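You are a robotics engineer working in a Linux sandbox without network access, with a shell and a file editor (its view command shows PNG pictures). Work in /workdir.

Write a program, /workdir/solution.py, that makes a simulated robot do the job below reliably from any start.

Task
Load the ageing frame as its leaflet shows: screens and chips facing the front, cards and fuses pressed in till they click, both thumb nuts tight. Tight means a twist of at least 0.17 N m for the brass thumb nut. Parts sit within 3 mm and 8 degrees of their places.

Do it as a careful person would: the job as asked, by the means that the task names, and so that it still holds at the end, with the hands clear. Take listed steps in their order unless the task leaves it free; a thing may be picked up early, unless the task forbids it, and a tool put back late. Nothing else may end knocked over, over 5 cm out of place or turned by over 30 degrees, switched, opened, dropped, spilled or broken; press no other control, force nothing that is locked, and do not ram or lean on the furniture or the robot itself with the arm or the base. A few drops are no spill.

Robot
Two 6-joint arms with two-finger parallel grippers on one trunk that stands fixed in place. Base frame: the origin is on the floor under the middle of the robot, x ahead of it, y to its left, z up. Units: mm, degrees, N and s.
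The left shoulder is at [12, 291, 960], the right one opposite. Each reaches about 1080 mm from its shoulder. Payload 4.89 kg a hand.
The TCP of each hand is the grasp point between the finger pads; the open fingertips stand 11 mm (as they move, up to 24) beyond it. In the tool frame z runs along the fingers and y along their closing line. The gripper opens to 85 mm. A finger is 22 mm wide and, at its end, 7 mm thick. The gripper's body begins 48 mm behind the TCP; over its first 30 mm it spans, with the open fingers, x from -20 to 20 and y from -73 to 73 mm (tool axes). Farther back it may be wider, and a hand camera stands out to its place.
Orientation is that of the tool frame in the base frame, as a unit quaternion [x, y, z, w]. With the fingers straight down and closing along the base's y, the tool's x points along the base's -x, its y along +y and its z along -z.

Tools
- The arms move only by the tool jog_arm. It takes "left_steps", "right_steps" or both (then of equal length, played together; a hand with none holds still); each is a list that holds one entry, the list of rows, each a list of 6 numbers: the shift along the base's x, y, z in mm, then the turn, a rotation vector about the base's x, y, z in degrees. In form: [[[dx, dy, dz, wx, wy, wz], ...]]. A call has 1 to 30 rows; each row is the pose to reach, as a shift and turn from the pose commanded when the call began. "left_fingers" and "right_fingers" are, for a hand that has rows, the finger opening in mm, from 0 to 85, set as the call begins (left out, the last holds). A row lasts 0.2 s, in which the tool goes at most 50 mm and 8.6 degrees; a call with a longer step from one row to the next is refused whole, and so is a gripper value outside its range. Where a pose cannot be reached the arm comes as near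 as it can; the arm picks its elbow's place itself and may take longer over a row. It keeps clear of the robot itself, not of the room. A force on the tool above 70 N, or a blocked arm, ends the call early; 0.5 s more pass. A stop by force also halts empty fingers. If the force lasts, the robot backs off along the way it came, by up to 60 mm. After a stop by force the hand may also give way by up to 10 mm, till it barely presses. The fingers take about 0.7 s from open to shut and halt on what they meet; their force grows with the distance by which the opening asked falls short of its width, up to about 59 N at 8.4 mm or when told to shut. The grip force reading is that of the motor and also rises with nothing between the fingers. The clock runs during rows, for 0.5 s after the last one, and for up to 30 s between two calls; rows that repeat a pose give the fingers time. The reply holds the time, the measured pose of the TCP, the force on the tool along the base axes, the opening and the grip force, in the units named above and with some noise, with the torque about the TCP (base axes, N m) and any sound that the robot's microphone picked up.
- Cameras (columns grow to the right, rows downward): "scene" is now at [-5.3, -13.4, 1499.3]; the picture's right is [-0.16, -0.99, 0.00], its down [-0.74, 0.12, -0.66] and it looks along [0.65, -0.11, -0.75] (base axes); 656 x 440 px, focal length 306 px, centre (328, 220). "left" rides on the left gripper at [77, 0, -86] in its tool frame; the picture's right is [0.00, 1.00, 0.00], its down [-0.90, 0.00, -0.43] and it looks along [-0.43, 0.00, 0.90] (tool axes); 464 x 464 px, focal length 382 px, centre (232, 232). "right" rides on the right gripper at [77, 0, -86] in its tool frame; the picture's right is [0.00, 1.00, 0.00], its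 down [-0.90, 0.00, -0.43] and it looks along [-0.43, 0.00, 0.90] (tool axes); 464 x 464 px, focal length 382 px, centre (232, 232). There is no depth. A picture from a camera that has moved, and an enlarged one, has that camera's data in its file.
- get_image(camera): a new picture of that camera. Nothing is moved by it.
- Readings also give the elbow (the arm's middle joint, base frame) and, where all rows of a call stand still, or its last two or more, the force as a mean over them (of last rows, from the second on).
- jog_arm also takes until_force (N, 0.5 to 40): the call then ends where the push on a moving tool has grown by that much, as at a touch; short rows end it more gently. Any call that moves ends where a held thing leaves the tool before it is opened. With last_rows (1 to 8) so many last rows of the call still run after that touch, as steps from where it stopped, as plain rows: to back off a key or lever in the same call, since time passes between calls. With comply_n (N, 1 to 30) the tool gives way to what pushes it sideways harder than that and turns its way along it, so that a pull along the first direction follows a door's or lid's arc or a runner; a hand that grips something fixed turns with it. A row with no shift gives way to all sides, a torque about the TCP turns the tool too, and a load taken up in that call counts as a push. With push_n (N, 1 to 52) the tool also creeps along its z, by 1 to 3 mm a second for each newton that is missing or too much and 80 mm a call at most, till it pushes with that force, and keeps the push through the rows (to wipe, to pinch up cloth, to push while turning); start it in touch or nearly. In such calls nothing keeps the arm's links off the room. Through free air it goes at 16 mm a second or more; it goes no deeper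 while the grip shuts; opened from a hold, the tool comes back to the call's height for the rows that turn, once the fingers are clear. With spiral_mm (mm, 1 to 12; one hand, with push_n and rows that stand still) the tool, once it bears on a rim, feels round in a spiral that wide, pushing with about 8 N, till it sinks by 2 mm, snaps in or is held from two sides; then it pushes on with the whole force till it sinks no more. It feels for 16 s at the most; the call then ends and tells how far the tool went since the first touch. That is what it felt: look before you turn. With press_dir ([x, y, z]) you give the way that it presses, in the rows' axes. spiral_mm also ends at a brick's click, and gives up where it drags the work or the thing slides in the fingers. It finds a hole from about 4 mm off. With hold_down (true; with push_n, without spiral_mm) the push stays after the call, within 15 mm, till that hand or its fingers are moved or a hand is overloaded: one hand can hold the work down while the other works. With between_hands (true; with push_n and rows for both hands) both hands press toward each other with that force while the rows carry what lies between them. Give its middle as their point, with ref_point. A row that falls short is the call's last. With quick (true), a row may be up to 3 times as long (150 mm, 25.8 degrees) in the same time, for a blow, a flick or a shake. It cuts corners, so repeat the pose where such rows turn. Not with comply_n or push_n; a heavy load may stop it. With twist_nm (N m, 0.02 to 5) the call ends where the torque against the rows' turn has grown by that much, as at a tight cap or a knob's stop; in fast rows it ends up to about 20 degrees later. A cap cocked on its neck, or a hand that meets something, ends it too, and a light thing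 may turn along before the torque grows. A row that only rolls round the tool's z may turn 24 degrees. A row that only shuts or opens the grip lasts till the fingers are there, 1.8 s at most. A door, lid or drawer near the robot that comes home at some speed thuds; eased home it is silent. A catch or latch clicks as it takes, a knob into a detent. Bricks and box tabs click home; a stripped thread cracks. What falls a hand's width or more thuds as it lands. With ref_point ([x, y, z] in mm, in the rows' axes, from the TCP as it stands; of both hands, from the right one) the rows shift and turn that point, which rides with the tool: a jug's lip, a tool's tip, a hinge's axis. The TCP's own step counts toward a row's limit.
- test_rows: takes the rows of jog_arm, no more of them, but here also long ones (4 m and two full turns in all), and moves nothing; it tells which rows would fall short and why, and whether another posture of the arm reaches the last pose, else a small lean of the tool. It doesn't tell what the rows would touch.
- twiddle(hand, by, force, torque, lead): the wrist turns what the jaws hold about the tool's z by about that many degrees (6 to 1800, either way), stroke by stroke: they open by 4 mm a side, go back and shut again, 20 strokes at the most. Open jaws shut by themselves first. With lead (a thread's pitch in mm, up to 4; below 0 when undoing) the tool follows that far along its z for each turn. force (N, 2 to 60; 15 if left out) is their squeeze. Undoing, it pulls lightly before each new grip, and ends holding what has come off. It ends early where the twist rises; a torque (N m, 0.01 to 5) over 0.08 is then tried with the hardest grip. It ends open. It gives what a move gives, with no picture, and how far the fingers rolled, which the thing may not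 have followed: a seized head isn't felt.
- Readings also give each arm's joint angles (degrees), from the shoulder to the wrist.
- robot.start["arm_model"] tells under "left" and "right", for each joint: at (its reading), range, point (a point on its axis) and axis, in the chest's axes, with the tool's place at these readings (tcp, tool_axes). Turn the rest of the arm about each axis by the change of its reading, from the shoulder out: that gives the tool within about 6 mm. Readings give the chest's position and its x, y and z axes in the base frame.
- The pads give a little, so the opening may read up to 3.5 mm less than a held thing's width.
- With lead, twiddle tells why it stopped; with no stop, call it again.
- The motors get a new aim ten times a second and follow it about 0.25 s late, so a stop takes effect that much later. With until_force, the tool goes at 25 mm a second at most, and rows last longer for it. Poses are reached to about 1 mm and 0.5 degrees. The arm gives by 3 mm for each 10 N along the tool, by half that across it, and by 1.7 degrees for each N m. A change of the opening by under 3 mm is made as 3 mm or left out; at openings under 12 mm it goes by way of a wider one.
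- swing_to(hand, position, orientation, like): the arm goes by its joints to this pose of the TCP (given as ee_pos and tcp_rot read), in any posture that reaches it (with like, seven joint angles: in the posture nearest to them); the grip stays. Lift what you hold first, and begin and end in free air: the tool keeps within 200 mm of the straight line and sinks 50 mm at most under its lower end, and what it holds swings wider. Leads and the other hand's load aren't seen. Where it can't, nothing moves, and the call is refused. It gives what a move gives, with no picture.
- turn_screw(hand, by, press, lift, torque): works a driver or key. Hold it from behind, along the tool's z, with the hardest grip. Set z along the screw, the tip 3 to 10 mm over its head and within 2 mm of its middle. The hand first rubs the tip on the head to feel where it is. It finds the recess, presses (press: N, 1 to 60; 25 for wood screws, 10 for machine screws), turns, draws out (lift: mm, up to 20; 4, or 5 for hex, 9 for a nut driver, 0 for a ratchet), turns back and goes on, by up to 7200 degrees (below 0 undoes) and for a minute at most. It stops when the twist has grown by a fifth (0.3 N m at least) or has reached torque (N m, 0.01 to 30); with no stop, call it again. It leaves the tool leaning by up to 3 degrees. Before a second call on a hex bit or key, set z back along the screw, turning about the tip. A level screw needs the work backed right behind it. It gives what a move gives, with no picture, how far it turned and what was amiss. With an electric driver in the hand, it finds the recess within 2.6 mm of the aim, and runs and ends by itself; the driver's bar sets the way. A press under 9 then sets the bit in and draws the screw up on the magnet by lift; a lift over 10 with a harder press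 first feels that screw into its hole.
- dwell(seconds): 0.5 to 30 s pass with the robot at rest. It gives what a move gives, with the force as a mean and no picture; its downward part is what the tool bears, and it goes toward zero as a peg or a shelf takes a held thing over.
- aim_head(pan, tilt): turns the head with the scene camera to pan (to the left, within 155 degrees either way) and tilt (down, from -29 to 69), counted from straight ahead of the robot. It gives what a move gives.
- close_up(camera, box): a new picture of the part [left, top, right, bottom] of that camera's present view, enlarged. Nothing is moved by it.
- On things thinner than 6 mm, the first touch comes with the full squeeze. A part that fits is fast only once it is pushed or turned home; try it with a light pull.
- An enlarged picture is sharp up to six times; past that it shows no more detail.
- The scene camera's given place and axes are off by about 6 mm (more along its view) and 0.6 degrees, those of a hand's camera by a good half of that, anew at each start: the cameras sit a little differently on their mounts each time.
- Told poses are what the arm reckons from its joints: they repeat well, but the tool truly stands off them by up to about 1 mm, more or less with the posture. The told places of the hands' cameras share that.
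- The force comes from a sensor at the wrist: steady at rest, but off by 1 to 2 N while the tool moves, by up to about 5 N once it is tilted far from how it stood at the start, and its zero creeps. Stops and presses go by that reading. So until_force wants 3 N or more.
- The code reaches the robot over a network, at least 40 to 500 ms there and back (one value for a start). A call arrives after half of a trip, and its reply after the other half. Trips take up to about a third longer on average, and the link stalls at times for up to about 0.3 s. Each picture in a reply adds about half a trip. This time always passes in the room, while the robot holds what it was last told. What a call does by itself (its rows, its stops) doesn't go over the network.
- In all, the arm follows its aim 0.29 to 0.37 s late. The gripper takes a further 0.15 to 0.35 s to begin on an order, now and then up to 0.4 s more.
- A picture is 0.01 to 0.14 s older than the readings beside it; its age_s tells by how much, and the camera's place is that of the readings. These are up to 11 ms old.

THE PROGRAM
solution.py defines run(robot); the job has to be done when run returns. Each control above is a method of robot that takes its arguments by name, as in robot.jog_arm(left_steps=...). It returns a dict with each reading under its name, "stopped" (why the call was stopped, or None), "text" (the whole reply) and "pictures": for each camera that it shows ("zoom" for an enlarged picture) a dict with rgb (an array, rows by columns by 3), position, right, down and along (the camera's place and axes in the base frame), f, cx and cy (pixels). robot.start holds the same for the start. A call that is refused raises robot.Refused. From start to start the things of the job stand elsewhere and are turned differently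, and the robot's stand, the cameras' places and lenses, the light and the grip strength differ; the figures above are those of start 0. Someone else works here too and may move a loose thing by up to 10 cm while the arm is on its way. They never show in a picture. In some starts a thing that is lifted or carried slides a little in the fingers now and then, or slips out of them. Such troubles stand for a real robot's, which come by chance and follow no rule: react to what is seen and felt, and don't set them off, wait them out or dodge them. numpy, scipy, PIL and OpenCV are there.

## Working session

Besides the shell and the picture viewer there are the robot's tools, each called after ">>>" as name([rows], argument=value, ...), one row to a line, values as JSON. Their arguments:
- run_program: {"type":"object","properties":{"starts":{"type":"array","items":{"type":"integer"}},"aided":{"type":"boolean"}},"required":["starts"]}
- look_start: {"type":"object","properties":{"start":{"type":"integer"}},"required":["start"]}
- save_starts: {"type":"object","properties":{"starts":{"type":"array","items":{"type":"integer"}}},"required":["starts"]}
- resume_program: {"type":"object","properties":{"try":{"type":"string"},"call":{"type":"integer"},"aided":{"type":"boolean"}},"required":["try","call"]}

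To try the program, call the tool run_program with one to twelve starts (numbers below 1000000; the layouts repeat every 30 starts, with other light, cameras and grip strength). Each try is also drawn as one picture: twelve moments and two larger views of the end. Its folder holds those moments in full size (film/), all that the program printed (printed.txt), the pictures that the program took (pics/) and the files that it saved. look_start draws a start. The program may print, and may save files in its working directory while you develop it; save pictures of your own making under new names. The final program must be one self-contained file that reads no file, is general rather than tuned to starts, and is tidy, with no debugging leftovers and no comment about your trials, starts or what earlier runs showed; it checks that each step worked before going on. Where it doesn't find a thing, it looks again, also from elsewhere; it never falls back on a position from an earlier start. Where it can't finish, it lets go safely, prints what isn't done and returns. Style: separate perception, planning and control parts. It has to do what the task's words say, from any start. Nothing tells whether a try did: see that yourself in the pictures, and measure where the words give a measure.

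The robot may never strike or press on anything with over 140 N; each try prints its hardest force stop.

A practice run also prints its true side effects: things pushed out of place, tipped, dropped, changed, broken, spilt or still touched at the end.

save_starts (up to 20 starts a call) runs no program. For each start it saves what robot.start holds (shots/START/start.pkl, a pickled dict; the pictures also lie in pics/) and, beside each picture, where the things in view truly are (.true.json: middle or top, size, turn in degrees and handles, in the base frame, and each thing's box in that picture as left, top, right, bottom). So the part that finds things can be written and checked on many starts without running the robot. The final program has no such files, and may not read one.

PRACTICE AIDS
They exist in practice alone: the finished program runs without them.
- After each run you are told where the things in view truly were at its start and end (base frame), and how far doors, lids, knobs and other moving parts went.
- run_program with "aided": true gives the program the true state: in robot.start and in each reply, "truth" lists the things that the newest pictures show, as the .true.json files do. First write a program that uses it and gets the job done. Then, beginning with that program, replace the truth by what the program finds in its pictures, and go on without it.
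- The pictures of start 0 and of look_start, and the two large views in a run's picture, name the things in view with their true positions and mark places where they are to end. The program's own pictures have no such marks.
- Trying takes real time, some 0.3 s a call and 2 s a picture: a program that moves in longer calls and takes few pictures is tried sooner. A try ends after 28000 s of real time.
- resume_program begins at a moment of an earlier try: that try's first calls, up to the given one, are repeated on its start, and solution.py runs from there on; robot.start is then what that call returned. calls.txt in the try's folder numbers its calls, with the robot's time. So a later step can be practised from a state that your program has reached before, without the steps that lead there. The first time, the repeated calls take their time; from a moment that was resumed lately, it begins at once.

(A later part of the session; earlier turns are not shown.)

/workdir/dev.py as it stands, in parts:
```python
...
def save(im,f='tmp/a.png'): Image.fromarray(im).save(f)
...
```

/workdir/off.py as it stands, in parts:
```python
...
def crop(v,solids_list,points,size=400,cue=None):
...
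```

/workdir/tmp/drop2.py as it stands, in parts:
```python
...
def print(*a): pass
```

View /workdir/tmp/a.png

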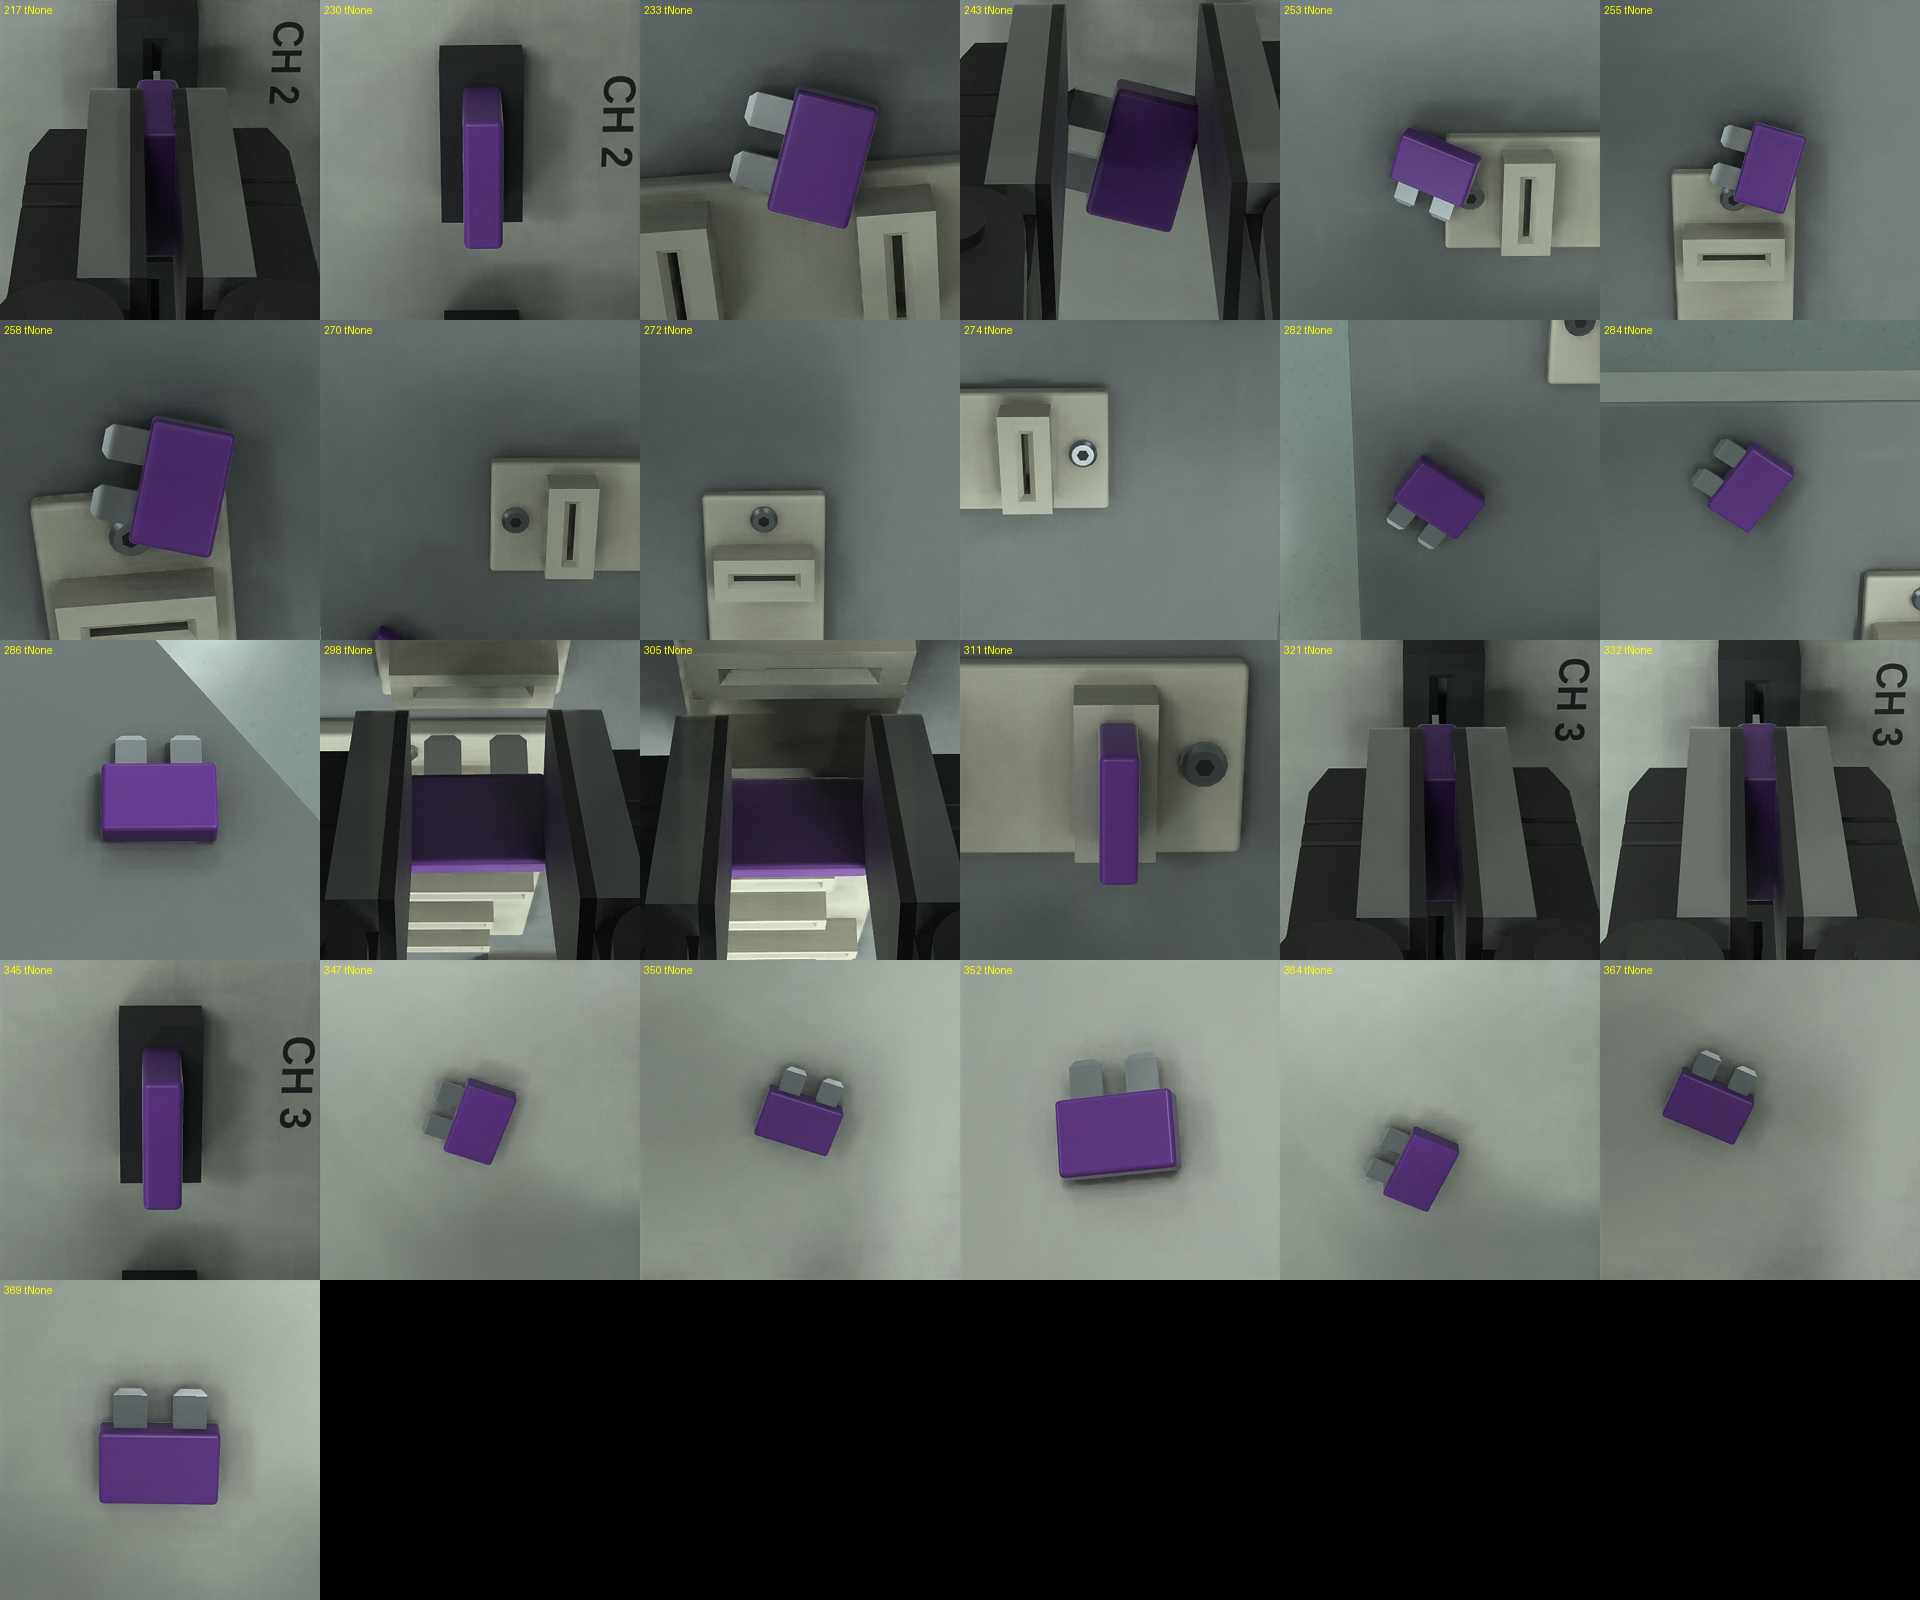

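```bash
cd /workdir && cat > solution.py <<'EOF'
import numpy as np
def fuses(r):
    return [(t['centre'], t['yaw'], t['tilt'], t['foot_top_z']) for t in r.get('truth', []) if 'blade fuse' in t['name']]
def brief(r): return r['right_ee_pos'], r['right_tcp_rot'], r['right_grip_width'], r['right_ft_force'], r['stopped']
def run(robot):
    print(brief(robot.start))
    r = robot.get_image(camera='right'); print(fuses(r))
    r = robot.jog_arm(right_steps=[[[0]*6]], right_fingers=0); print(brief(r))
    r = robot.get_image(camera='right'); print(fuses(r))
    r = robot.get_image(camera='scene'); print(fuses(r))
EOF
```

```text
(no output)
```

>>> resume_program(try="061_start851", call=225, aided=true)

```text
start 851: the program ran to its end; ended at 541 s after 4 calls; force stops 0; side effects: none; picture: runs/062_start851/film.png
truly, at the start (base frame, mm): brown module cradle middle [523.0, -51.0, 766.0], turned -40.0 degrees; burn-in display middle [423.0, -191.0, 774.0], turned -45.0 degrees; brown module cradle middle [560.0, -26.0, 766.0], turned -47.0 degrees; burn-in display middle [447.0, -167.0, 774.0], turned -45.0 degrees; brown module cradle middle [601.0, -6.0, 766.0], turned -42.0 degrees; burn-in display middle [471.0, -143.0, 774.0], turned -45.0 degrees; brown module cradle middle [611.0, 67.0, 766.0], turned -25.0 degrees; burn-in display middle [495.0, -119.0, 774.0], turned -45.0 degrees; red clamp bar middle [785.0, -148.0, 744.0], turned 124.0 degrees; purple blade fuse middle [708.0, -508.0, 746.0], turned -152.0 degrees; green driver card middle [848.0, -394.0, 766.0], turned -45.0 degrees; purple blade fuse middle [752.0, -472.0, 755.0], turned -45.0 degrees; green driver card middle [872.0, -370.0, 766.0], turned -45.0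 degrees; purple blade fuse middle [752.0, -443.0, 745.0], turned 115.0 degrees; green driver card middle [920.0, -322.0, 766.0], turned -45.0 degrees; purple blade fuse middle [800.0, -424.0, 755.0], turned -45.0 degrees
truly, at the end (base frame, mm): brown module cradle middle [523.0, -51.0, 766.0], turned -40.0 degrees; burn-in display middle [423.0, -191.0, 774.0], turned -45.0 degrees; brown module cradle middle [560.0, -26.0, 766.0], turned -47.0 degrees; burn-in display middle [447.0, -167.0, 774.0], turned -45.0 degrees; brown module cradle middle [601.0, -6.0, 766.0], turned -42.0 degrees; burn-in display middle [471.0, -143.0, 774.0], turned -45.0 degrees; brown module cradle middle [611.0, 67.0, 766.0], turned -25.0 degrees; burn-in display middle [495.0, -119.0, 774.0], turned -45.0 degrees; red clamp bar middle [785.0, -148.0, 744.0], turned 124.0 degrees; purple blade fuse middle [728.0, -561.0, 743.0], turned -171.0 degrees; green driver card middle [706.0, -189.0, 790.0], turned -45.0 degrees; green driver card middle [769.0, -251.0, 790.0], turned -45.0 degrees; green driver card middle [800.0, -282.0, 790.0], turned -45.0 degrees; green driver card middle [737.0, -220.0, 790.0], turned -45.0 degrees; blue pattern card middle [667.0, -149.0, 790.0], turned -45.0 degrees; brass thumb nut middle [549.0, -343.0, 747.0], turned -23.0 degrees
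([697.7, -515.1, 764.9], [-0.339, 0.941, 0.002, -0.001], 27.6, [-0.6, -0.3, 0.3], None)
[([728.0, -561.0, 743.0], -171.0, 90, [740.0, 745.0])]
([697.8, -515.1, 765.0], [-0.339, 0.941, 0.002, -0.001], 0.0, [-0.6, -0.3, 0.1], None)
[([728.0, -561.0, 743.0], -171.0, 90, [740.0, 745.0])]
[([728.0, -561.0, 743.0], -171.0, 90, [740.0, 745.0])]
```

>>> resume_program(try="061_start851", call=314, aided=true)

```text
start 851: the program ran to its end; ended at 790 s after 4 calls; force stops 0; side effects: ag fuse2 is still touched; picture: runs/063_start851/film.png
truly, at the start (base frame, mm): brown module cradle middle [523.0, -51.0, 766.0], turned -40.0 degrees; burn-in display middle [423.0, -191.0, 774.0], turned -45.0 degrees; brown module cradle middle [560.0, -26.0, 766.0], turned -47.0 degrees; burn-in display middle [447.0, -167.0, 774.0], turned -45.0 degrees; brown module cradle middle [601.0, -6.0, 766.0], turned -42.0 degrees; burn-in display middle [471.0, -143.0, 774.0], turned -45.0 degrees; brown module cradle middle [611.0, 67.0, 766.0], turned -25.0 degrees; burn-in display middle [495.0, -119.0, 774.0], turned -45.0 degrees; red clamp bar middle [785.0, -148.0, 744.0], turned 124.0 degrees; purple blade fuse middle [708.0, -508.0, 746.0], turned -152.0 degrees; green driver card middle [848.0, -394.0, 766.0], turned -45.0 degrees; purple blade fuse middle [752.0, -472.0, 755.0], turned -45.0 degrees; green driver card middle [872.0, -370.0, 766.0], turned -45.0 degrees; purple blade fuse middle [752.0, -443.0, 745.0], turned 115.0 degrees; green driver card middle [920.0, -322.0, 766.0], turned -45.0 degrees; purple blade fuse middle [800.0, -424.0, 755.0], turned -45.0 degrees
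truly, at the end (base frame, mm): brown module cradle middle [523.0, -51.0, 766.0], turned -40.0 degrees; burn-in display middle [423.0, -191.0, 774.0], turned -45.0 degrees; brown module cradle middle [560.0, -26.0, 766.0], turned -47.0 degrees; burn-in display middle [447.0, -167.0, 774.0], turned -45.0 degrees; brown module cradle middle [601.0, -6.0, 766.0], turned -42.0 degrees; burn-in display middle [471.0, -143.0, 774.0], turned -45.0 degrees; brown module cradle middle [611.0, 67.0, 766.0], turned -25.0 degrees; burn-in display middle [495.0, -119.0, 774.0], turned -45.0 degrees; red clamp bar middle [785.0, -148.0, 744.0], turned 124.0 degrees; green driver card middle [706.0, -189.0, 790.0], turned -45.0 degrees; green driver card middle [769.0, -251.0, 790.0], turned -45.0 degrees; purple blade fuse middle [700.0, -339.0, 771.0], turned 110.0 degrees; green driver card middle [737.0, -220.0, 790.0], turned -45.0 degrees; blue pattern card middle [667.0, -149.0, 790.0], turned -45.0 degrees; brass thumb nut middle [549.0, -343.0, 747.0], turned -23.0 degrees; brass thumb nut middle [634.0, -406.0, 747.0], turned 139.0 degrees
([705.5, -320.3, 797.3], [-0.187, 0.926, -0.147, -0.292], 25.5, [-0.6, -2.6, 1.0], None)
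[([698.0, -329.0, 771.0], 116.0, 90, [768.0, 773.0])]
([705.4, -320.1, 798.0], [-0.187, 0.926, -0.147, -0.293], 0.0, [-0.1, -2.3, 3.1], None)
[([700.0, -339.0, 771.0], 110.0, 90, [768.0, 773.0])]
[([700.0, -339.0, 771.0], 110.0, 90, [768.0, 773.0])]
```

```bash
cd /workdir && cp tmp/final_v4.py solution.py && python3 - <<'EOF'
from PIL import Image
import glob, numpy as np
from scipy.spatial.transform import Rotation as R
fs=sorted(glob.glob('/workdir/runs/063_start851/pics/*right.png'))
ims=[Image.open(f).convert('RGB').crop((112,200,352,440)).resize((720,720),Image.LANCZOS) for f in fs]
o=Image.new('RGB',(1440,720))
for i,im in enumerate(ims): o.paste(im,(720*i,0))
o.save('tmp/a.png')
M=R.from_quat([-0.187, 0.926, -0.147, -0.292]).as_matrix(); p=np.array([705.5,-320.3,797.3])
print(M.round(3), np.degrees(np.arccos(-M[2,2])))
for sx in (11,-11):
    print(p+M@np.array([sx,0,23.8]))
print((np.array([698,-329,770.5])-p)@M)
EOF
```

```text
[[-0.759 -0.432 -0.486]
 [-0.261  0.887 -0.382]
 [ 0.596 -0.163 -0.786]] 38.176717192355376
[ 685.57685762 -332.25194483  785.14848106]
[ 702.2829952  -326.51756198  772.03277215]
[-8.01435619 -0.09902213 28.03462662]
```

View /workdir/tmp/a.png

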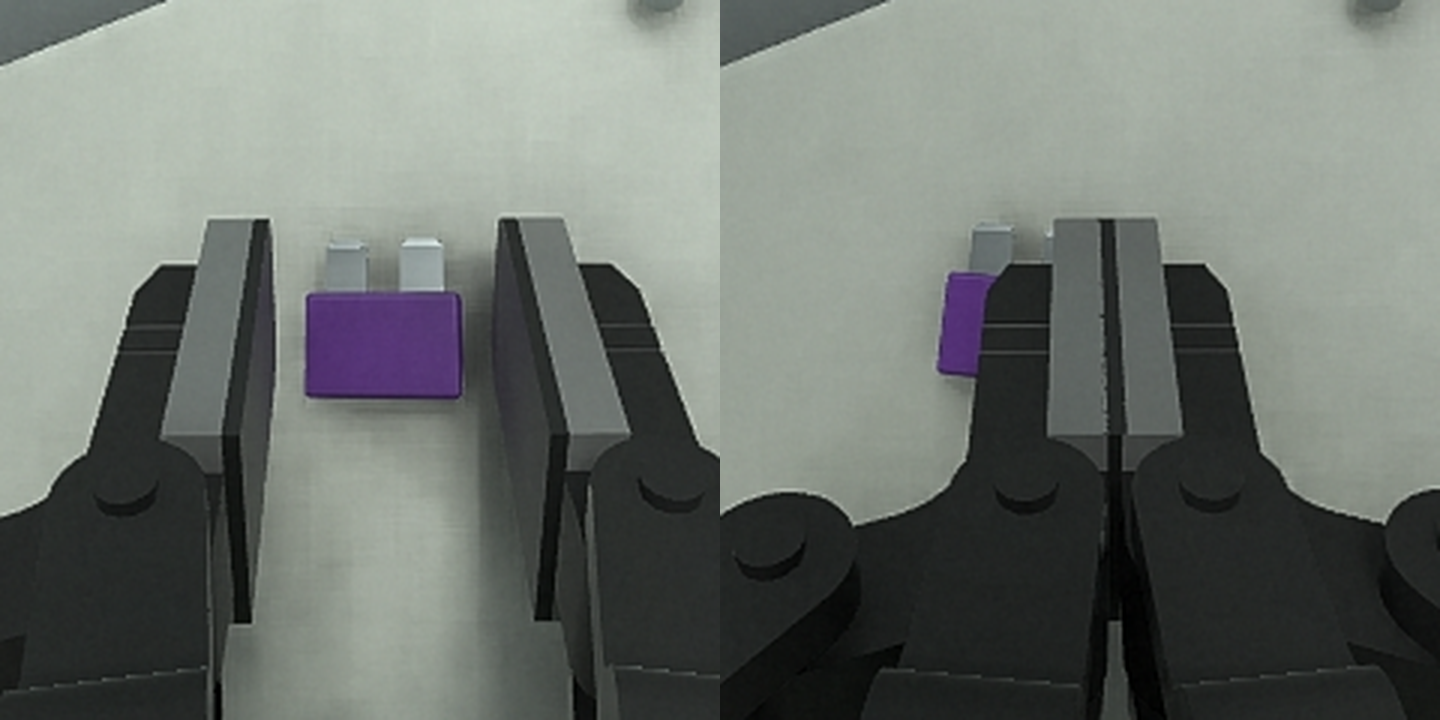

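```bash
cd /workdir && grep -n "def study" -A75 src/74_station.py; grep -n "def settled" -A32 src/45_bench.py; grep -n "def inspect" -A40 src/74_station.py
```

```text
190:    def study(self, thing):
191-        """Looks at a part from several sides till its pose is beyond doubt, whichever way it lies."""
192-        bench, kind = self.bench, thing.kind
193-        views, fit = [], Fit(None, thing.pose)
194-        for spins in ((0, 180), (90, -90), (180, 0), (-90, 90)):
195-            pose = fit.pose if fit.support > 0.45 else thing.pose
196-            spot, reach = carry(pose, kind.centre), kind.span + 35
197-            camera = self.look_at(spot, 380 if kind is BAR else 215, spins)
198-            if camera is None:
199-                continue
200-            views.append(camera.look(surroundings(Thing(kind, pose), 20) if fit.support > 0.8
201-                                     else spot + reach * np.r_[np.eye(3), -np.eye(3)]))
202-            if len(views) > 1:
203-                fit = any_pose(views, kind, pose, bench.obstacles([thing]), bench.of_colour(kind.cue, thing))
204-                log('study', kind.name, len(views), show(self, fit.pose), fit.support, fit.count, truth_off(self, Thing(kind, fit.pose)))  #dev
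205-            enough = 0.8 if len(views) > 2 else 0.88 if kind is DISPLAY else 0.95
206-            nothing_there = len(views) == 3 and not fit.count
207-            if fit.support > enough or nothing_there:
208-                break
209-        if fit.support > 0.7:
210-            thing.pose, thing.views, thing.doubtful = bench.settled(kind, fit.pose, thing), views, False
211-        else:
212-            bench.dismiss(thing)
213-            for view in views:
214-                bench.add_new(view, kind)
215-
216-    def inspect(self, camera, thing):
217-        """Takes a close picture of a part and corrects its pose by it. Tells whether it lies as was thought."""
218-        bench, kind = self.bench, thing.kind
219-        view = camera.look(surroundings(thing, 16))
220-        hiding = bench.obstacles([thing])
221-        fit = resting_pose([view], kind, thing.pose, hiding)
222-        log('inspect', kind.name, len(thing.views), show(self, fit.pose), 'moved', step_between(thing.pose, fit.pose), fit.support, fit.count)  #dev
223-        if fit.support < 0.45 and fit.count > 20:
224-            bench.lose(thing)
225-            bench.update(camera.look(tiles=2))
226-            return False
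227-        if thing.views:
228-            together = resting_pose([view] + thing.views, kind, thing.pose, hiding)
229-            log('  together', step_between(thing.pose, together.pose), together.support, together.count)  #dev
230-            moved = length(carry(fit.pose, kind.middle) - thing.middle)
231-            thing.doubtful = together.support < 0.75 * fit.support or moved > 3
232-            fit = together
233-        else:
234-            turned_round = length(step_between(thing.pose, fit.pose)[3:]) > 90
235-            thing.doubtful = turned_round or fit.support < (0.65 if kind in (BAR, DISPLAY) else 0.87)
236-        if thing.doubtful:
237-            thing.views = []
238-        else:
239-            thing.pose = bench.settled(kind, fit.pose, thing)
240-            bench.note_holder(thing)
241-        return not thing.doubtful
242-
243-    def check_seat(self, camera, thing):
244-        """Fits a part, in a new close picture, near the pose where it should sit."""
245-        return seated_pose(camera.look(surroundings(thing, 16)), thing.kind, thing.pose, self.bench.obstacles([thing]))
246-
247-    def review(self, seats):
248-        """Looks the filled seats over, closely where there is a doubt. Empties those whose part is out of place.
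249-
250-        Which way a card faces shows only from its front or back.
251-        """
252-        bench = self.bench
253-        self.park(self.arms)
254-        overview = self.scene.look(bench.over_frame, 1.1)
255-        for seat, thing in [(seat, seat.thing) for seat in seats if seat.thing]:
256-            fit = seated_pose(overview, thing.kind, thing.pose, bench.obstacles([thing]))
257-            log('review', seat.name, step_between(thing.pose, fit.pose), fit.support, fit.count)  #dev
258-            for spins in ((90, -90), (-90, 90)) if thing.kind in CARDS else ((0, 180), (90, -90), (180, 0)):
259-                if fit.support > 0.45 and sits_at(thing.pose, fit.pose):
260-                    break
261-                camera = self.look_at(thing.middle, 220, spins)
262-                if camera:
263-                    fit = self.check_seat(camera, thing)
264-                    log('  closely', step_between(thing.pose, fit.pose), fit.support, fit.count)  #dev
265-            if fit.count > 20 and not (fit.support > 0.45 and sits_at(thing.pose, fit.pose)):
120:    def settled(self, kind, pose, thing=None):
121-        """A part's pose, set square on what bears it if it nearly rests so and has room; else just not sunk in."""
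122-        def has_room(candidate, least):
123-            return clearance(carried(candidate, kind.bulk), self.obstacles([thing])) > least
124-
125-        axis = int(np.argmax(np.abs(pose[2, :3])))
126-        level = Rotation.align_vectors([Z], [pose[:3, axis] * np.sign(pose[2, axis])])[0].as_rotvec(degrees=True)
127-        middle = carry(pose, kind.bulk[0].mean(0))
128-        square = shift(*middle) @ turn(level) @ shift(*-middle) @ pose
129-        rise = self.support(middle) - np.concatenate(carried(square, kind.bulk))[:, 2].min()
130-        if (length(level) < SETTLING_ANGLES.get(kind, 0) and abs(rise) < (1.5 if kind is FUSE else 2.5)
131-                and not stands_in_holder(kind, pose) and (kind is FUSE or has_room(raised(square, rise + 1), -1))):
132-            return raised(square, rise)
133-        sunk = max(self.support(corner) - corner[2] for corner in carry(pose, kind.bulk[0]))
134-        pose = raised(pose, sunk) if 0 < sunk < 5.0 else pose
135-        lifted = [raised(pose, rise) for rise in np.arange(0, 2.6, 0.5) if kind is not FUSE and tilt_of(pose) > 30]
136-        return next((candidate for candidate in lifted if has_room(candidate, -0.5)), pose)
137-
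138-    def loose(self, kind):
139-        return [thing for thing in self.things if thing.kind is kind and not thing.fitted]
140-
141-    def of_colour(self, cue, but=None):
142-        """The solids of the known parts that have a cue's colour."""
143-        return [solid for thing in self.things if thing.kind.cue == cue and thing is not but
144-                for solid in carried(thing.pose, thing.kind.coloured)]
145-
146-    def missing(self):
147-        return [kind for kind in KINDS if sum(thing.kind is kind for thing in self.things) < kind.count]
148-
149-    def lose(self, thing):
150-        """Gives up a part that isn't where it was, but keeps that place in mind."""
151-        self.things.remove(thing)
152-        self.lost.append(Thing(thing.kind, thing.pose))
216:    def inspect(self, camera, thing):
217-        """Takes a close picture of a part and corrects its pose by it. Tells whether it lies as was thought."""
218-        bench, kind = self.bench, thing.kind
219-        view = camera.look(surroundings(thing, 16))
220-        hiding = bench.obstacles([thing])
221-        fit = resting_pose([view], kind, thing.pose, hiding)
222-        log('inspect', kind.name, len(thing.views), show(self, fit.pose), 'moved', step_between(thing.pose, fit.pose), fit.support, fit.count)  #dev
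223-        if fit.support < 0.45 and fit.count > 20:
224-            bench.lose(thing)
225-            bench.update(camera.look(tiles=2))
226-            return False
227-        if thing.views:
228-            together = resting_pose([view] + thing.views, kind, thing.pose, hiding)
229-            log('  together', step_between(thing.pose, together.pose), together.support, together.count)  #dev
230-            moved = length(carry(fit.pose, kind.middle) - thing.middle)
231-            thing.doubtful = together.support < 0.75 * fit.support or moved > 3
232-            fit = together
233-        else:
234-            turned_round = length(step_between(thing.pose, fit.pose)[3:]) > 90
235-            thing.doubtful = turned_round or fit.support < (0.65 if kind in (BAR, DISPLAY) else 0.87)
236-        if thing.doubtful:
237-            thing.views = []
238-        else:
239-            thing.pose = bench.settled(kind, fit.pose, thing)
240-            bench.note_holder(thing)
241-        return not thing.doubtful
242-
243-    def check_seat(self, camera, thing):
244-        """Fits a part, in a new close picture, near the pose where it should sit."""
245-        return seated_pose(camera.look(surroundings(thing, 16)), thing.kind, thing.pose, self.bench.obstacles([thing]))
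246-
247-    def review(self, seats):
248-        """Looks the filled seats over, closely where there is a doubt. Empties those whose part is out of place.
249-
250-        Which way a card faces shows only from its front or back.
251-        """
252-        bench = self.bench
253-        self.park(self.arms)
254-        overview = self.scene.look(bench.over_frame, 1.1)
255-        for seat, thing in [(seat, seat.thing) for seat in seats if seat.thing]:
256-            fit = seated_pose(overview, thing.kind, thing.pose, bench.obstacles([thing]))
```

```bash
cd /workdir && cat src/42_fallen.py
```

```text
class Overlap:
    """Rates many poses of a part at once: by how much of its colour they cover in some views, and how little else."""

    CELL = 3

    def __init__(self, views, kind, spot, hiding, known):
        self.kind, self.spot, self.views, self.hiding = kind, spot, views, hiding
        self.evidence, self.depths = [], []
        for view in views:
            taken = view.silhouette(known)
            masks = {kind.cue: np.where(taken, -0.3, np.clip(4 * view.cue(kind.cue) - 1.6, -1, 1))}
            if kind is DISPLAY:
                dark = view.cue("dark")
                masks["dark"] = 0.1 * np.clip((dark - np.percentile(dark, 93) + 0.35) / 0.15, -1, 1)
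            self.evidence.append({cue: self.shrunk(mask) for cue, mask in masks.items()})
            rows, columns = (np.indices(self.shrunk(taken).shape) + 0.5) * self.CELL - 0.5
            rays = view.rays(np.column_stack([columns.ravel(), rows.ravel()]))
            self.depths.append(first_hits(view.eye, rays, view.blind + hiding).reshape(rows.shape).astype(np.float32))

    def shrunk(self, image):
        return cv2.resize(image.astype(np.float32), None, fx=1 / self.CELL, fy=1 / self.CELL,
                          interpolation=cv2.INTER_AREA)

    def lookup(self, number, cue, local, blur):
        """The evidence at points that are given in a view's own frame; a little below 0 where they are hidden."""
        view = self.views[number]
        pixels = ((view.centre + view.f * local[..., :2] / local[..., 2:]) / self.CELL - 0.5).astype(np.float32)
        image = cv2.GaussianBlur(self.evidence[number][cue], (0, 0), blur * view.scale_at(self.spot) / self.CELL)
        hidden = local[..., 2] > cv2.remap(self.depths[number], pixels, None, cv2.INTER_NEAREST) + 1.5
        return np.where(hidden, -0.1 * image.max(), cv2.remap(image, pixels, None, cv2.INTER_LINEAR))

    def centre(self, radius):
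        """The point round the spot where the pictures agree best on the part's colour."""
        steps = np.linspace(-radius, radius, 31)
        points = self.spot + box(steps, steps, steps)
        blur = self.kind.size / 5
        scores = sum(self.lookup(k, self.kind.cue, carry(inverse(view.pose), points).reshape(len(steps), -1, 3), blur)
                     for k, view in enumerate(self.views)).ravel()
        return points[np.argmax(scores - 0.01 * np.linalg.norm(points - self.spot, axis=1))]

    def scores(self, attitudes, places, blur):
        """The rating for each attitude, with the middle of the part's colour at each place."""
        total = 0.0
        for cue, (points, areas) in self.kind.skins.items():
            points, areas = (points - self.kind.centre).astype(np.float32), areas.astype(np.float32)
            sunk = buried(points @ attitudes.transpose(0, 2, 1) + places[:, None], self.hiding)
            for number, view in enumerate(self.views):
                turned = (attitudes.transpose(0, 2, 1) @ view.pose[:3, :3]).astype(np.float32)
                local = points @ turned + carry(inverse(view.pose), places)[:, None]
                shown = -np.sum(areas @ turned * local, 2) / np.linalg.norm(local, axis=2)
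                evidence = np.where(sunk, -self.evidence[number][cue].max(), self.lookup(number, cue, local, blur))
                total = total + np.sum(np.maximum(shown, 0) * evidence, 1)
        return total


def unlike(attitudes, scores, count, angle):
    """Indices of the best attitudes that lie at least an angle apart."""
    scores, chosen = scores.copy(), []
    while len(chosen) < count and scores.max() > -np.inf:
        chosen.append(int(scores.argmax()))
        scores[np.einsum("nij,ij->n", attitudes, attitudes[chosen[-1]]) > 1 + 2 * np.cos(np.radians(angle))] = -np.inf
    return chosen


def likely_poses(overlap):
    """Rough poses, in any attitude, that rate well; the likeliest first."""
    kind, chance = overlap.kind, np.random.default_rng(0)
    attitudes = Rotation.random(14000, chance).as_matrix()
    points = chance.choice(kind.skins[kind.cue][0] - kind.centre, len(attitudes)) * chance.random((len(attitudes), 1))
    places = overlap.centre(40.0) - np.einsum("nij,nj->ni", attitudes, points)
    places += chance.normal(0, kind.size / 12, points.shape)
    scores = overlap.scores(attitudes, places, kind.size / 12)
    for count, doubt in zip(np.repeat((60, 25, 12), 5), np.geomspace(1.0, 0.08, 15)):
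        kept = unlike(attitudes, scores, count, 20.0 * doubt + 5)
        steps = chance.normal(0, doubt, (len(kept), 50, 6)) * (np.arange(50) > 0)[:, None]
        turns = Rotation.from_rotvec(steps[..., 3:].reshape(-1, 3) * 9, degrees=True).as_matrix()
        attitudes = turns @ np.repeat(attitudes[kept], 50, axis=0)
        places = (places[kept, None] + steps[..., :3] * kind.size / 10).reshape(-1, 3)
        scores = overlap.scores(attitudes, places, max(doubt * kind.size / 16, 0.4))
    return [shift(*places[k]) @ turn(rotvec_of(attitudes[k])) @ shift(*-kind.centre)
            for k in unlike(attitudes, scores, 6, 15.0)]


def look_alikes(kind):
    """Turns in a part's own frame after which its outline is much the same."""
    if kind in CARDS:
        return [shift(z=z) @ turn(Y * angle) @ shift(z=-22) for angle in (90, 180, 270) for z in (18, 23, 28)]
    return [shift(*kind.middle) @ turn(X * angle) @ shift(*-kind.middle) for angle in (45, 90, 135)] * (kind is BAR)


def any_pose(views, kind, guess, hiding, known):
    """Exact pose of a part that lies near a guess in any attitude. known holds other solids of its colour."""
    spread, chance = (3, 3, 3, 8, 8, 8), np.random.default_rng(len(views))

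    def is_plausible(pose, least_shown):
        in_sight, shown = np.transpose([colour_shown(view, kind, pose, hiding) for view in views])
        is_known = any(length(carry(pose, kind.badge[0].mean(0)) - solid.mean(0)) < 6 for solid in known)
        is_sunk = buried(carry(pose, np.concatenate([filling(solid) for solid in kind.bulk])), hiding).mean() > 0.1
        return in_sight @ shown > least_shown + 0.4 * in_sight.sum() and not is_known and not is_sunk

    def bettered(best, poses, least_shown):
        fits = [refine_part(views, kind, pose, placed(carry(pose, kind.centre)), spread, hiding, (4, 3, 2, 1, 1))
                for pose in poses]
        log('any pose', kind.name, np.round([fit.merit for fit in fits]), np.array([fit.support for fit in fits]), [int(is_plausible(fit.pose, least_shown)) for fit in fits])  #dev
        fits = [best] * bool(best.count) + [fit for fit in fits if is_plausible(fit.pose, least_shown)]
        return max(fits, key=lambda fit: fit.merit, default=best)

    best = bettered(Fit(None, guess), [guess], -0.1)
    if best.support < 0.88 or best.count < 50:
        best = bettered(best, likely_poses(Overlap(views, kind, carry(guess, kind.centre), hiding, known)), 0.2)
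    if 0 < best.support < 0.95:
        best = bettered(best, [best.pose @ each for each in look_alikes(kind)], 0.2)
    for _ in range(2):
        if 0.3 < best.support < 0.8:
            jolts = [shift(*kind.centre) @ nudge(values) @ shift(*-kind.centre)
                     for values in chance.normal(0, (2, 2, 2, 5, 5, 5), (7, 6))]
            best = bettered(best, [best.pose @ jolt for jolt in jolts], -0.1)
    return best if kind.twin is None or not best.count else told_from_twin(views, kind, best.pose, spread, hiding)
```

```bash
cd /workdir && grep -n "SETTLING_ANGLES" src/*.py; grep -n "def support" -A16 src/45_bench.py; grep -n "def resting_pose" -A32 src/40_finding.py; grep -n "def obstacles" -A14 src/45_bench.py; grep -h "study fuse" runs/0[2-4]*/log.txt | awk '{print}' | grep -c .; grep -h "study fuse" runs/0[3-4]*/log.txt | grep -v "90, 90, " | grep "((" | cut -c1-170 | head -60
```

```text
src/45_bench.py:33:SETTLING_ANGLES = {FUSE: 8.0, DISPLAY: 4.0, BAR: 15.0, CRADLE: 5.0, NUT: 12.0}
src/45_bench.py:130:        if (length(level) < SETTLING_ANGLES.get(kind, 0) and abs(rise) < (1.5 if kind is FUSE else 2.5)
88:    def support(self, point):
89-        """Height of the bench, the frame or the rack's plate under a point."""
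90-        plates = [carry(pose, HOLDERS[kind][0]) for kind, pose in self.holders] + [carry(self.frame, FRAME_BODY)]
91-        if self.fuse_rack is not None:
92-            plates.append(carry(self.fuse_rack, FUSE_RACK[0]))
93-        middles, axes, halves = box_frames(plates)
94-        under = np.all(np.abs(np.einsum("nkc,nc->nk", axes, point - middles))[:, :2] < halves[:, :2], 1)
95-        return float(np.max((middles + halves)[under, 2], initial=self.height))
96-
97-    def is_work_area(self, view, point):
98-        """Whether a point lies on the kit's part of the bench, and isn't seen as a picture on the leaflet."""
99-        place = self.local(point)[:2]
100-        hiding = carried(self.ground, self.BACK) if self.leaflet is None else carried(self.leaflet, LEAFLET[:1])
101-        return (np.all((place > self.AREA[0, :2]) & (place < self.AREA[2, :2]))
102-                and not blocked(view.eye, point[None], hiding + carried(self.ground, self.NEIGHBOUR[:2]))[0])
103-
104-    def stances(self, kind, point):
253:def resting_pose(views, kind, rough, hiding):
254-    """Exact pose of a part that rests somewhere. Two views also give its slant."""
255-    upright = tilt_of(rough) < 45
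256-    spread = (5, 5, 0.2, 0.2, 0.2, 6) if upright else (5, 5, 0.5, 3, 3, 8)
257-    if kind in HOLDERS and upright:
258-        spread = (5, 5, 0.2, 2.5, 0.5, 1.5)
259-    if len(views) > 1:
260-        spread = (5, 5, 3, 10, 10, 8)
261-    elif kind is CRADLE or kind is FUSE and not upright:
262-        return told_from_twin(views, kind, rough, spread, hiding)
263-    return refine_part(views, kind, rough, placed(carry(rough, kind.middle), yaw_of(rough)), spread, hiding)
264-
265-
266-def held_pose(views, kind, tool, held, width, hiding):
267-    """Pose of a part between the pads: about where it was taken, unless it shows to have slid in their plane.
268-
269-    views are the hand's picture and the scene's. Each camera's place is corrected a little along with it.
270-    """
271-    pivot, pose = tool @ shift(z=tip_reach(width) - 5), tool @ held
272-    places = [view.pose for view in views]
273-
274-    def camera(values, view):
275-        k = views.index(view)
276-        return places[k] @ shift(*values[6 + 2 * k:8 + 2 * k])
277-
278-    def fitted(spread, reaches, start=(0, 0, 0)):
279-        return refine_part(views, kind, pose, pivot, np.r_[spread, 0.4, 0.1, 0.45, 0.45], hiding, reaches,
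280-                           camera=camera, per_edge=12, start=np.r_[start[0], 0, start[1], 0, start[2], np.zeros(5)])
281-
282-    best = taken = fitted((0.3, 0.05, 0.3, 1.0, 0.6, 0.4), (1.5, 1, 1))
283-    slid = max((fitted((1.5, 0.05, 3.5, 1.0, 4.0, 0.4), (3, 2, 1, 1), start)
284-                for start in itertools.product((0, 3, -3), (0, 4, 8, -3), (0, 8, -8))), key=lambda fit: fit.merit)
285-    log('  as taken', taken.values, taken.support, taken.count, taken.merit)  #dev
78:    def obstacles(self, but=(), unknown=False):
79-        """Boxes round everything but these things; with unknown, also round the places to stay out of."""
80-        solids = carried(self.ground, self.ROOM) + carried(self.frame, [FRAME_BODY] + SOCKETS + STUDS + PEGS)
81-        solids += self.racks()
82-        if self.leaflet is not None:
83-            solids += carried(self.leaflet, LEAFLET)
84-        if unknown:
85-            solids += carried(self.ground, self.NEIGHBOUR + (self.BACK if self.leaflet is None else []))
86-        return solids + [solid for thing in self.things if thing not in but for solid in thing.solids()]
87-
88-    def support(self, point):
89-        """Height of the bench, the frame or the rack's plate under a point."""
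90-        plates = [carry(pose, HOLDERS[kind][0]) for kind, pose in self.holders] + [carry(self.frame, FRAME_BODY)]
91-        if self.fuse_rack is not None:
92-            plates.append(carry(self.fuse_rack, FUSE_RACK[0]))
182
[241 522s] study fuse 2 [219.86 -19.98 -25.55 -52.58  88.18 -93.07] 0.99 204.00 (([-0.8 -0.8  0. ], 90, 88, (740.00, 745.00)))
[245 560s] study fuse 2 [ 150.87 -148.36  -24.58   66.13   77.34   72.51] 1.00 198.00 (([ 0.9  0.6 -0.4], 90, 92, (740.00, 745.00)))
[358 837s] study fuse 2 [ 193.6  -124.38  -20.54   76.15  -78.62  -66.31] 0.98 220.00 (([-0.3  0.9  0.1], 114, 100, (740.00, 753.00)))
[245 557s] study fuse 2 [177.01 -93.47 -23.03   6.58 111.73 111.79] 0.97 195.00 (([-0.7  0.1  0.4], 85, 88, (739.00, 751.00)))
[268 682s] study fuse 2 [ 56.78 -51.5    1.09   6.06 106.76 112.66] 0.99 167.00 (([-1.5  1.2  0.8], 90, 85, (768.00, 773.00)))
[347 893s] study fuse 2 [ 203.85 -164.2   -22.77   74.46  -73.94  -94.38] 1.00 224.00 (([-0.7  1.  -0.8], 85, 89, (739.00, 752.00)))
[434 929s] study fuse 2 [ 274.19 -138.31  -25.27   46.81  -96.14  -94.35] 1.00 217.00 (([0.2 0.3 0.3], 90, 91, (740.00, 745.00)))
[530 1240s] study fuse 2 [ 157.34 -150.25  -25.88   18.52 -114.53 -117.86] 1.00 215.00 (([ 0.6  0.5 -0.3], 90, 88, (740.00, 745.00)))
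[607 1422s] study fuse 2 [190.47 -78.81 -20.97  93.05   4.51   1.64] 1.00 189.00 (([0.1 0.5 0.4], 90, 93, (744.00, 749.00)))
[632 1486s] study fuse 2 [ 73.24 -42.14   2.23  86.53  31.02  29.44] 1.00 217.00 (([-0.3  0.8  0.9], 90, 91, (768.00, 773.00)))
[35 90s] study fuse 2 [228.49 -80.82 -27.38 -38.84 -65.87  88.68] 0.99 220.00 (([ 0.1 -0.6  0.8], 68, 68, (738.00, 752.00)))
[197 454s] study fuse 2 [137.09 -24.34   3.5  -95.04  -7.73   6.73] 1.00 185.00 (([-0.  -0.5  0.7], 90, 95, (768.00, 773.00)))
[293 679s] study fuse 2 [151.32 -16.88 -19.66  68.83  67.39 -70.41] 0.98 122.00 (([-0.3 -0.   6.2], 90, 88, (740.00, 759.00)))
[315 768s] study fuse 2 [ 65.35 -45.41   1.92 -65.44 -74.55  76.57] 1.00 237.00 (([ 0.7 -1.1  0.2], 90, 89, (768.00, 773.00)))
[35 86s] study fuse 2 [ 224.45 -159.97  -24.33   11.19  -99.78 -106.41] 1.00 200.00 (([ 0.   0.2 -0.1], 82, 82, (739.00, 752.00)))
[438 1020s] study fuse 2 [153.83 -84.46 -25.71 -73.44  66.62 -65.78] 1.00 187.00 (([ 0.3 -1.2 -0. ], 90, 92, (740.00, 745.00)))
[751 1686s] study fuse 2 [  64.91  -50.69    1.43   31.89 -104.48 -107.99] 1.00 214.00 (([-0.4  1.3  0.6], 90, 88, (768.00, 773.00)))
[852 1963s] study fuse 2 [157.79 -29.   -26.77 -57.14  80.37 -86.66] 1.00 209.00 (([ 0.  -1.3  0.2], 90, 86, (740.00, 745.00)))
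[35 86s] study fuse 2 [ 226.5   -93.46  -24.91   16.33  -99.6  -105.45] 1.00 196.00 (([0.2 0.4 0.7], 82, 83, (739.00, 751.00)))
[490 1400s] study fuse 2 [  63.89  -50.66    1.45   28.23 -106.97 -111.9 ] 1.00 214.00 (([0.6 0.9 0.4], 90, 87, (768.00, 773.00)))
[35 89s] study fuse 2 [ 190.78 -171.56  -28.65   13.17   88.86  149.41] 0.99 228.00 (([ 0.3  0.3 -0. ], 66, 62, (737.00, 751.00)))
[159 307s] study fuse 2 [ 199.54 -139.1   -23.27    0.72   -0.26   -0.16] 1.00 210.00 (([ 0.2 -0.8  1. ], 0, 1, (745.00, 764.00)))
[237 438s] study fuse 2 [157.26 -77.18 -27.29  -2.33 118.68 131.28] 0.99 152.00 (([-0.   1.6 -0. ], 90, 84, (740.00, 745.00)))
[241 468s] study fuse 2 [ 271.18 -173.04  -25.46   51.52  -92.67  -89.7 ] 1.00 218.00 (([ 0.1  0.9 -0.4], 90, 91, (740.00, 745.00)))
[331 732s] study fuse 2 [ 61.87 -50.96   2.76 -91.42 -12.14  12.12] 1.00 213.00 (([-0.2 -0.8  0.2], 90, 92, (768.00, 773.00)))
[317 709s] study fuse 2 [ 104.86  -31.99    2.56    3.32 -128.39 -123.13] 0.99 215.00 (([0.4 0.9 0.1], 90, 92, (768.00, 773.00)))
[339 783s] study fuse 2 [  61.26  -51.24    1.89    4.83 -122.19 -126.03] 1.00 218.00 (([0.9 0.9 0.4], 90, 88, (768.00, 773.00)))
[434 1212s] study fuse 2 [ 245.4  -133.55  -26.     51.06   89.34   88.88] 1.00 196.00 (([-0.5  1.4  1.2], 90, 89, (740.00, 745.00)))
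[504 1453s] study fuse 2 [ 132.49 -191.99  -25.8    40.31  102.66  101.63] 1.00 199.00 (([-0.2  1.5  0.9], 90, 91, (740.00, 745.00)))
[529 1532s] study fuse 2 [  61.17  -82.48    1.77    5.6  -122.48 -125.41] 1.00 218.00 (([-0.5  1.6  0.2], 90, 89, (768.00, 773.00)))
[579 1646s] study fuse 2 [ 105.27 -132.4   -25.64   61.19   78.01   76.92] 1.00 200.00 (([-0.6  1.1  1.1], 90, 89, (740.00, 745.00)))
[604 1706s] study fuse 2 [ 73.19 -83.03   1.87  76.08  53.13  53.38] 1.00 214.00 (([0.  1.4 1.3], 90, 88, (768.00, 773.00)))
[462 1233s] study fuse 2 [ 280.28  -96.93  -26.15   31.19 -106.99 -108.99] 1.00 215.00 (([ 0.1  0.9 -0.7], 90, 89, (740.00, 745.00)))
[452 1016s] study fuse 2 [ 27.7   25.28   7.24 101.95  31.69  22.37] 0.97 218.00 (([-0.5  1.5 -0.6], 114, 106, (768.00, 780.00)))
[476 1112s] study fuse 2 [-63.98 -40.66   2.32  84.62  39.56  37.67] 1.00 216.00 (([0.4 1.2 0.4], 90, 91, (768.00, 773.00)))
[522 1251s] study fuse 2 [ 53.49 -45.36   1.85  69.6   64.62  65.7 ] 0.99 211.00 (([0.  1.1 0.4], 90, 88, (768.00, 773.00)))
[226 467s] study fuse 2 [ 188.43 -131.85  -21.41    2.87  127.3   124.93] 1.00 173.00 (([-0.1  0.7  0.4], 90, 91, (744.00, 749.00)))
[211 432s] study fuse 2 [186.75 -56.24 -22.54  85.37 -47.61 -33.65] 0.99 190.00 (([0.8 0.3 0. ], 100, 96, (740.00, 751.00)))
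[232 558s] study fuse 2 [ 151.7  -154.55  -25.09   70.4   -72.67  -68.54] 1.00 173.00 (([-0.3  0.7  1.3], 90, 93, (740.00, 745.00)))
[195 433s] study fuse 2 [ 165.13 -101.3   -26.96   66.1    63.17   68.74] 1.00 170.00 (([-0.   1.4  0.5], 90, 84, (740.00, 745.00)))
[270 620s] study fuse 2 [ 212.16 -160.23  -23.18   87.59  -42.67  -54.26] 1.00 190.00 (([0.3 1.1 0.7], 95, 92, (740.00, 750.00)))
[294 726s] study fuse 2 [ 67.3  -41.93   1.75  84.27 -46.9  -54.58] 1.00 156.00 (([-0.2  1.9  0.4], 90, 92, (768.00, 773.00)))
[220 419s] study fuse 2 [ 246.66 -160.59  -26.06   62.15   80.42   76.52] 1.00 156.00 (([ 0.3  1.4 -0.2], 90, 91, (740.00, 745.00)))
[173 393s] study fuse 2 [ 273.75 -138.4   -25.85   46.43  -96.61  -93.7 ] 1.00 171.00 (([-0.9  0.9  0.2], 90, 91, (740.00, 745.00)))
[222 534s] study fuse 2 [190.02 -78.66 -21.57  91.96   4.22   1.83] 1.00 152.00 (([ 0.9  0.8 -0.3], 90, 92, (744.00, 749.00)))
[226 557s] study fuse 2 [ 156.79 -150.17  -25.86   17.89 -114.32 -117.17] 0.99 174.00 (([-0.5  0.5  0.2], 90, 88, (740.00, 745.00)))
[35 87s] study fuse 2 [226.58 -93.36 -24.55 -83.34 -13.38  37.62] 1.00 159.00 (([ 0.  -0.6  0.4], 82, 82, (739.00, 751.00)))
[210 482s] study fuse 2 [ 255.47 -127.27  -26.58   56.75   82.36   82.21] 1.00 158.00 (([0.2 1.6 0.2], 90, 89, (740.00, 745.00)))
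[294 728s] study fuse 2 [ 63.37 -50.89   1.64 -85.97 -21.9   25.08] 1.00 170.00 (([-0.6 -1.3 -0.1], 90, 88, (768.00, 773.00)))
[47 96s] study fuse 2 [228.66 -81.02 -27.23 -39.09 -65.67  88.86] 0.98 174.00 (([0.7 0.  1.1], 68, 68, (738.00, 752.00)))
[35 79s] study fuse 2 [227.95 -81.16 -26.74 -38.11 -65.63  88.92] 0.98 176.00 (([ 0.3 -0.1  0.8], 68, 67, (738.00, 752.00)))
[265 674s] study fuse 2 [ 100.91  -52.96    1.88    4.39 -122.39 -126.36] 1.00 173.00 (([0.7 1.2 0.9], 90, 88, (768.00, 773.00)))
[331 815s] study fuse 2 [ 200.13 -104.28  -23.55   -0.23   -0.77  179.9 ] 1.00 166.00 (([ 1.  -0.3  1.4], 0, 1, (745.00, 764.00)))
[402 977s] study fuse 2 [107.27 -37.4    2.62  92.74 -14.11 -17.18] 1.00 187.00 (([-1.2  1.3  0.2], 90, 93, (768.00, 773.00)))
[35 90s] study fuse 2 [ 224.66 -160.13  -23.87   11.35  -99.74 -106.52] 1.00 157.00 (([ 0.3 -0.7 -0.1], 82, 82, (739.00, 752.00)))
[332 1079s] study fuse 2 [  65.37  -51.5     1.46   31.29 -104.83 -109.15] 1.00 170.00 (([0.9 1.  0.2], 90, 87, (768.00, 773.00)))
[35 88s] study fuse 2 [226.75 -93.36 -24.62 -82.86 -13.15  37.85] 1.00 159.00 (([ 0.2 -0.2  0.6], 82, 82, (739.00, 751.00)))
[307 830s] study fuse 2 [  54.62  -12.68    1.83    3.88 -121.25 -126.37] 1.00 171.00 (([0.4 0.7 0.4], 90, 88, (768.00, 773.00)))
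[397 1030s] study fuse 2 [134.    -0.4   -0.26 -79.63   6.3   -5.82] 1.00 163.00 (([ 0.  -1.6 -0.1], 90, 80, (768.00, 773.00)))
[470 1229s] study fuse 2 [ 255.77 -126.91  -26.65   57.3    83.03   81.96] 1.00 159.00 (([0.1 1.5 0.1], 90, 89, (740.00, 745.00)))
```

```bash
cd /workdir && cp tmp/final_v4.py solution.py && md5sum solution.py
```

```text
d9c5019153a4c19d5b984aa0274539d3  solution.py
```

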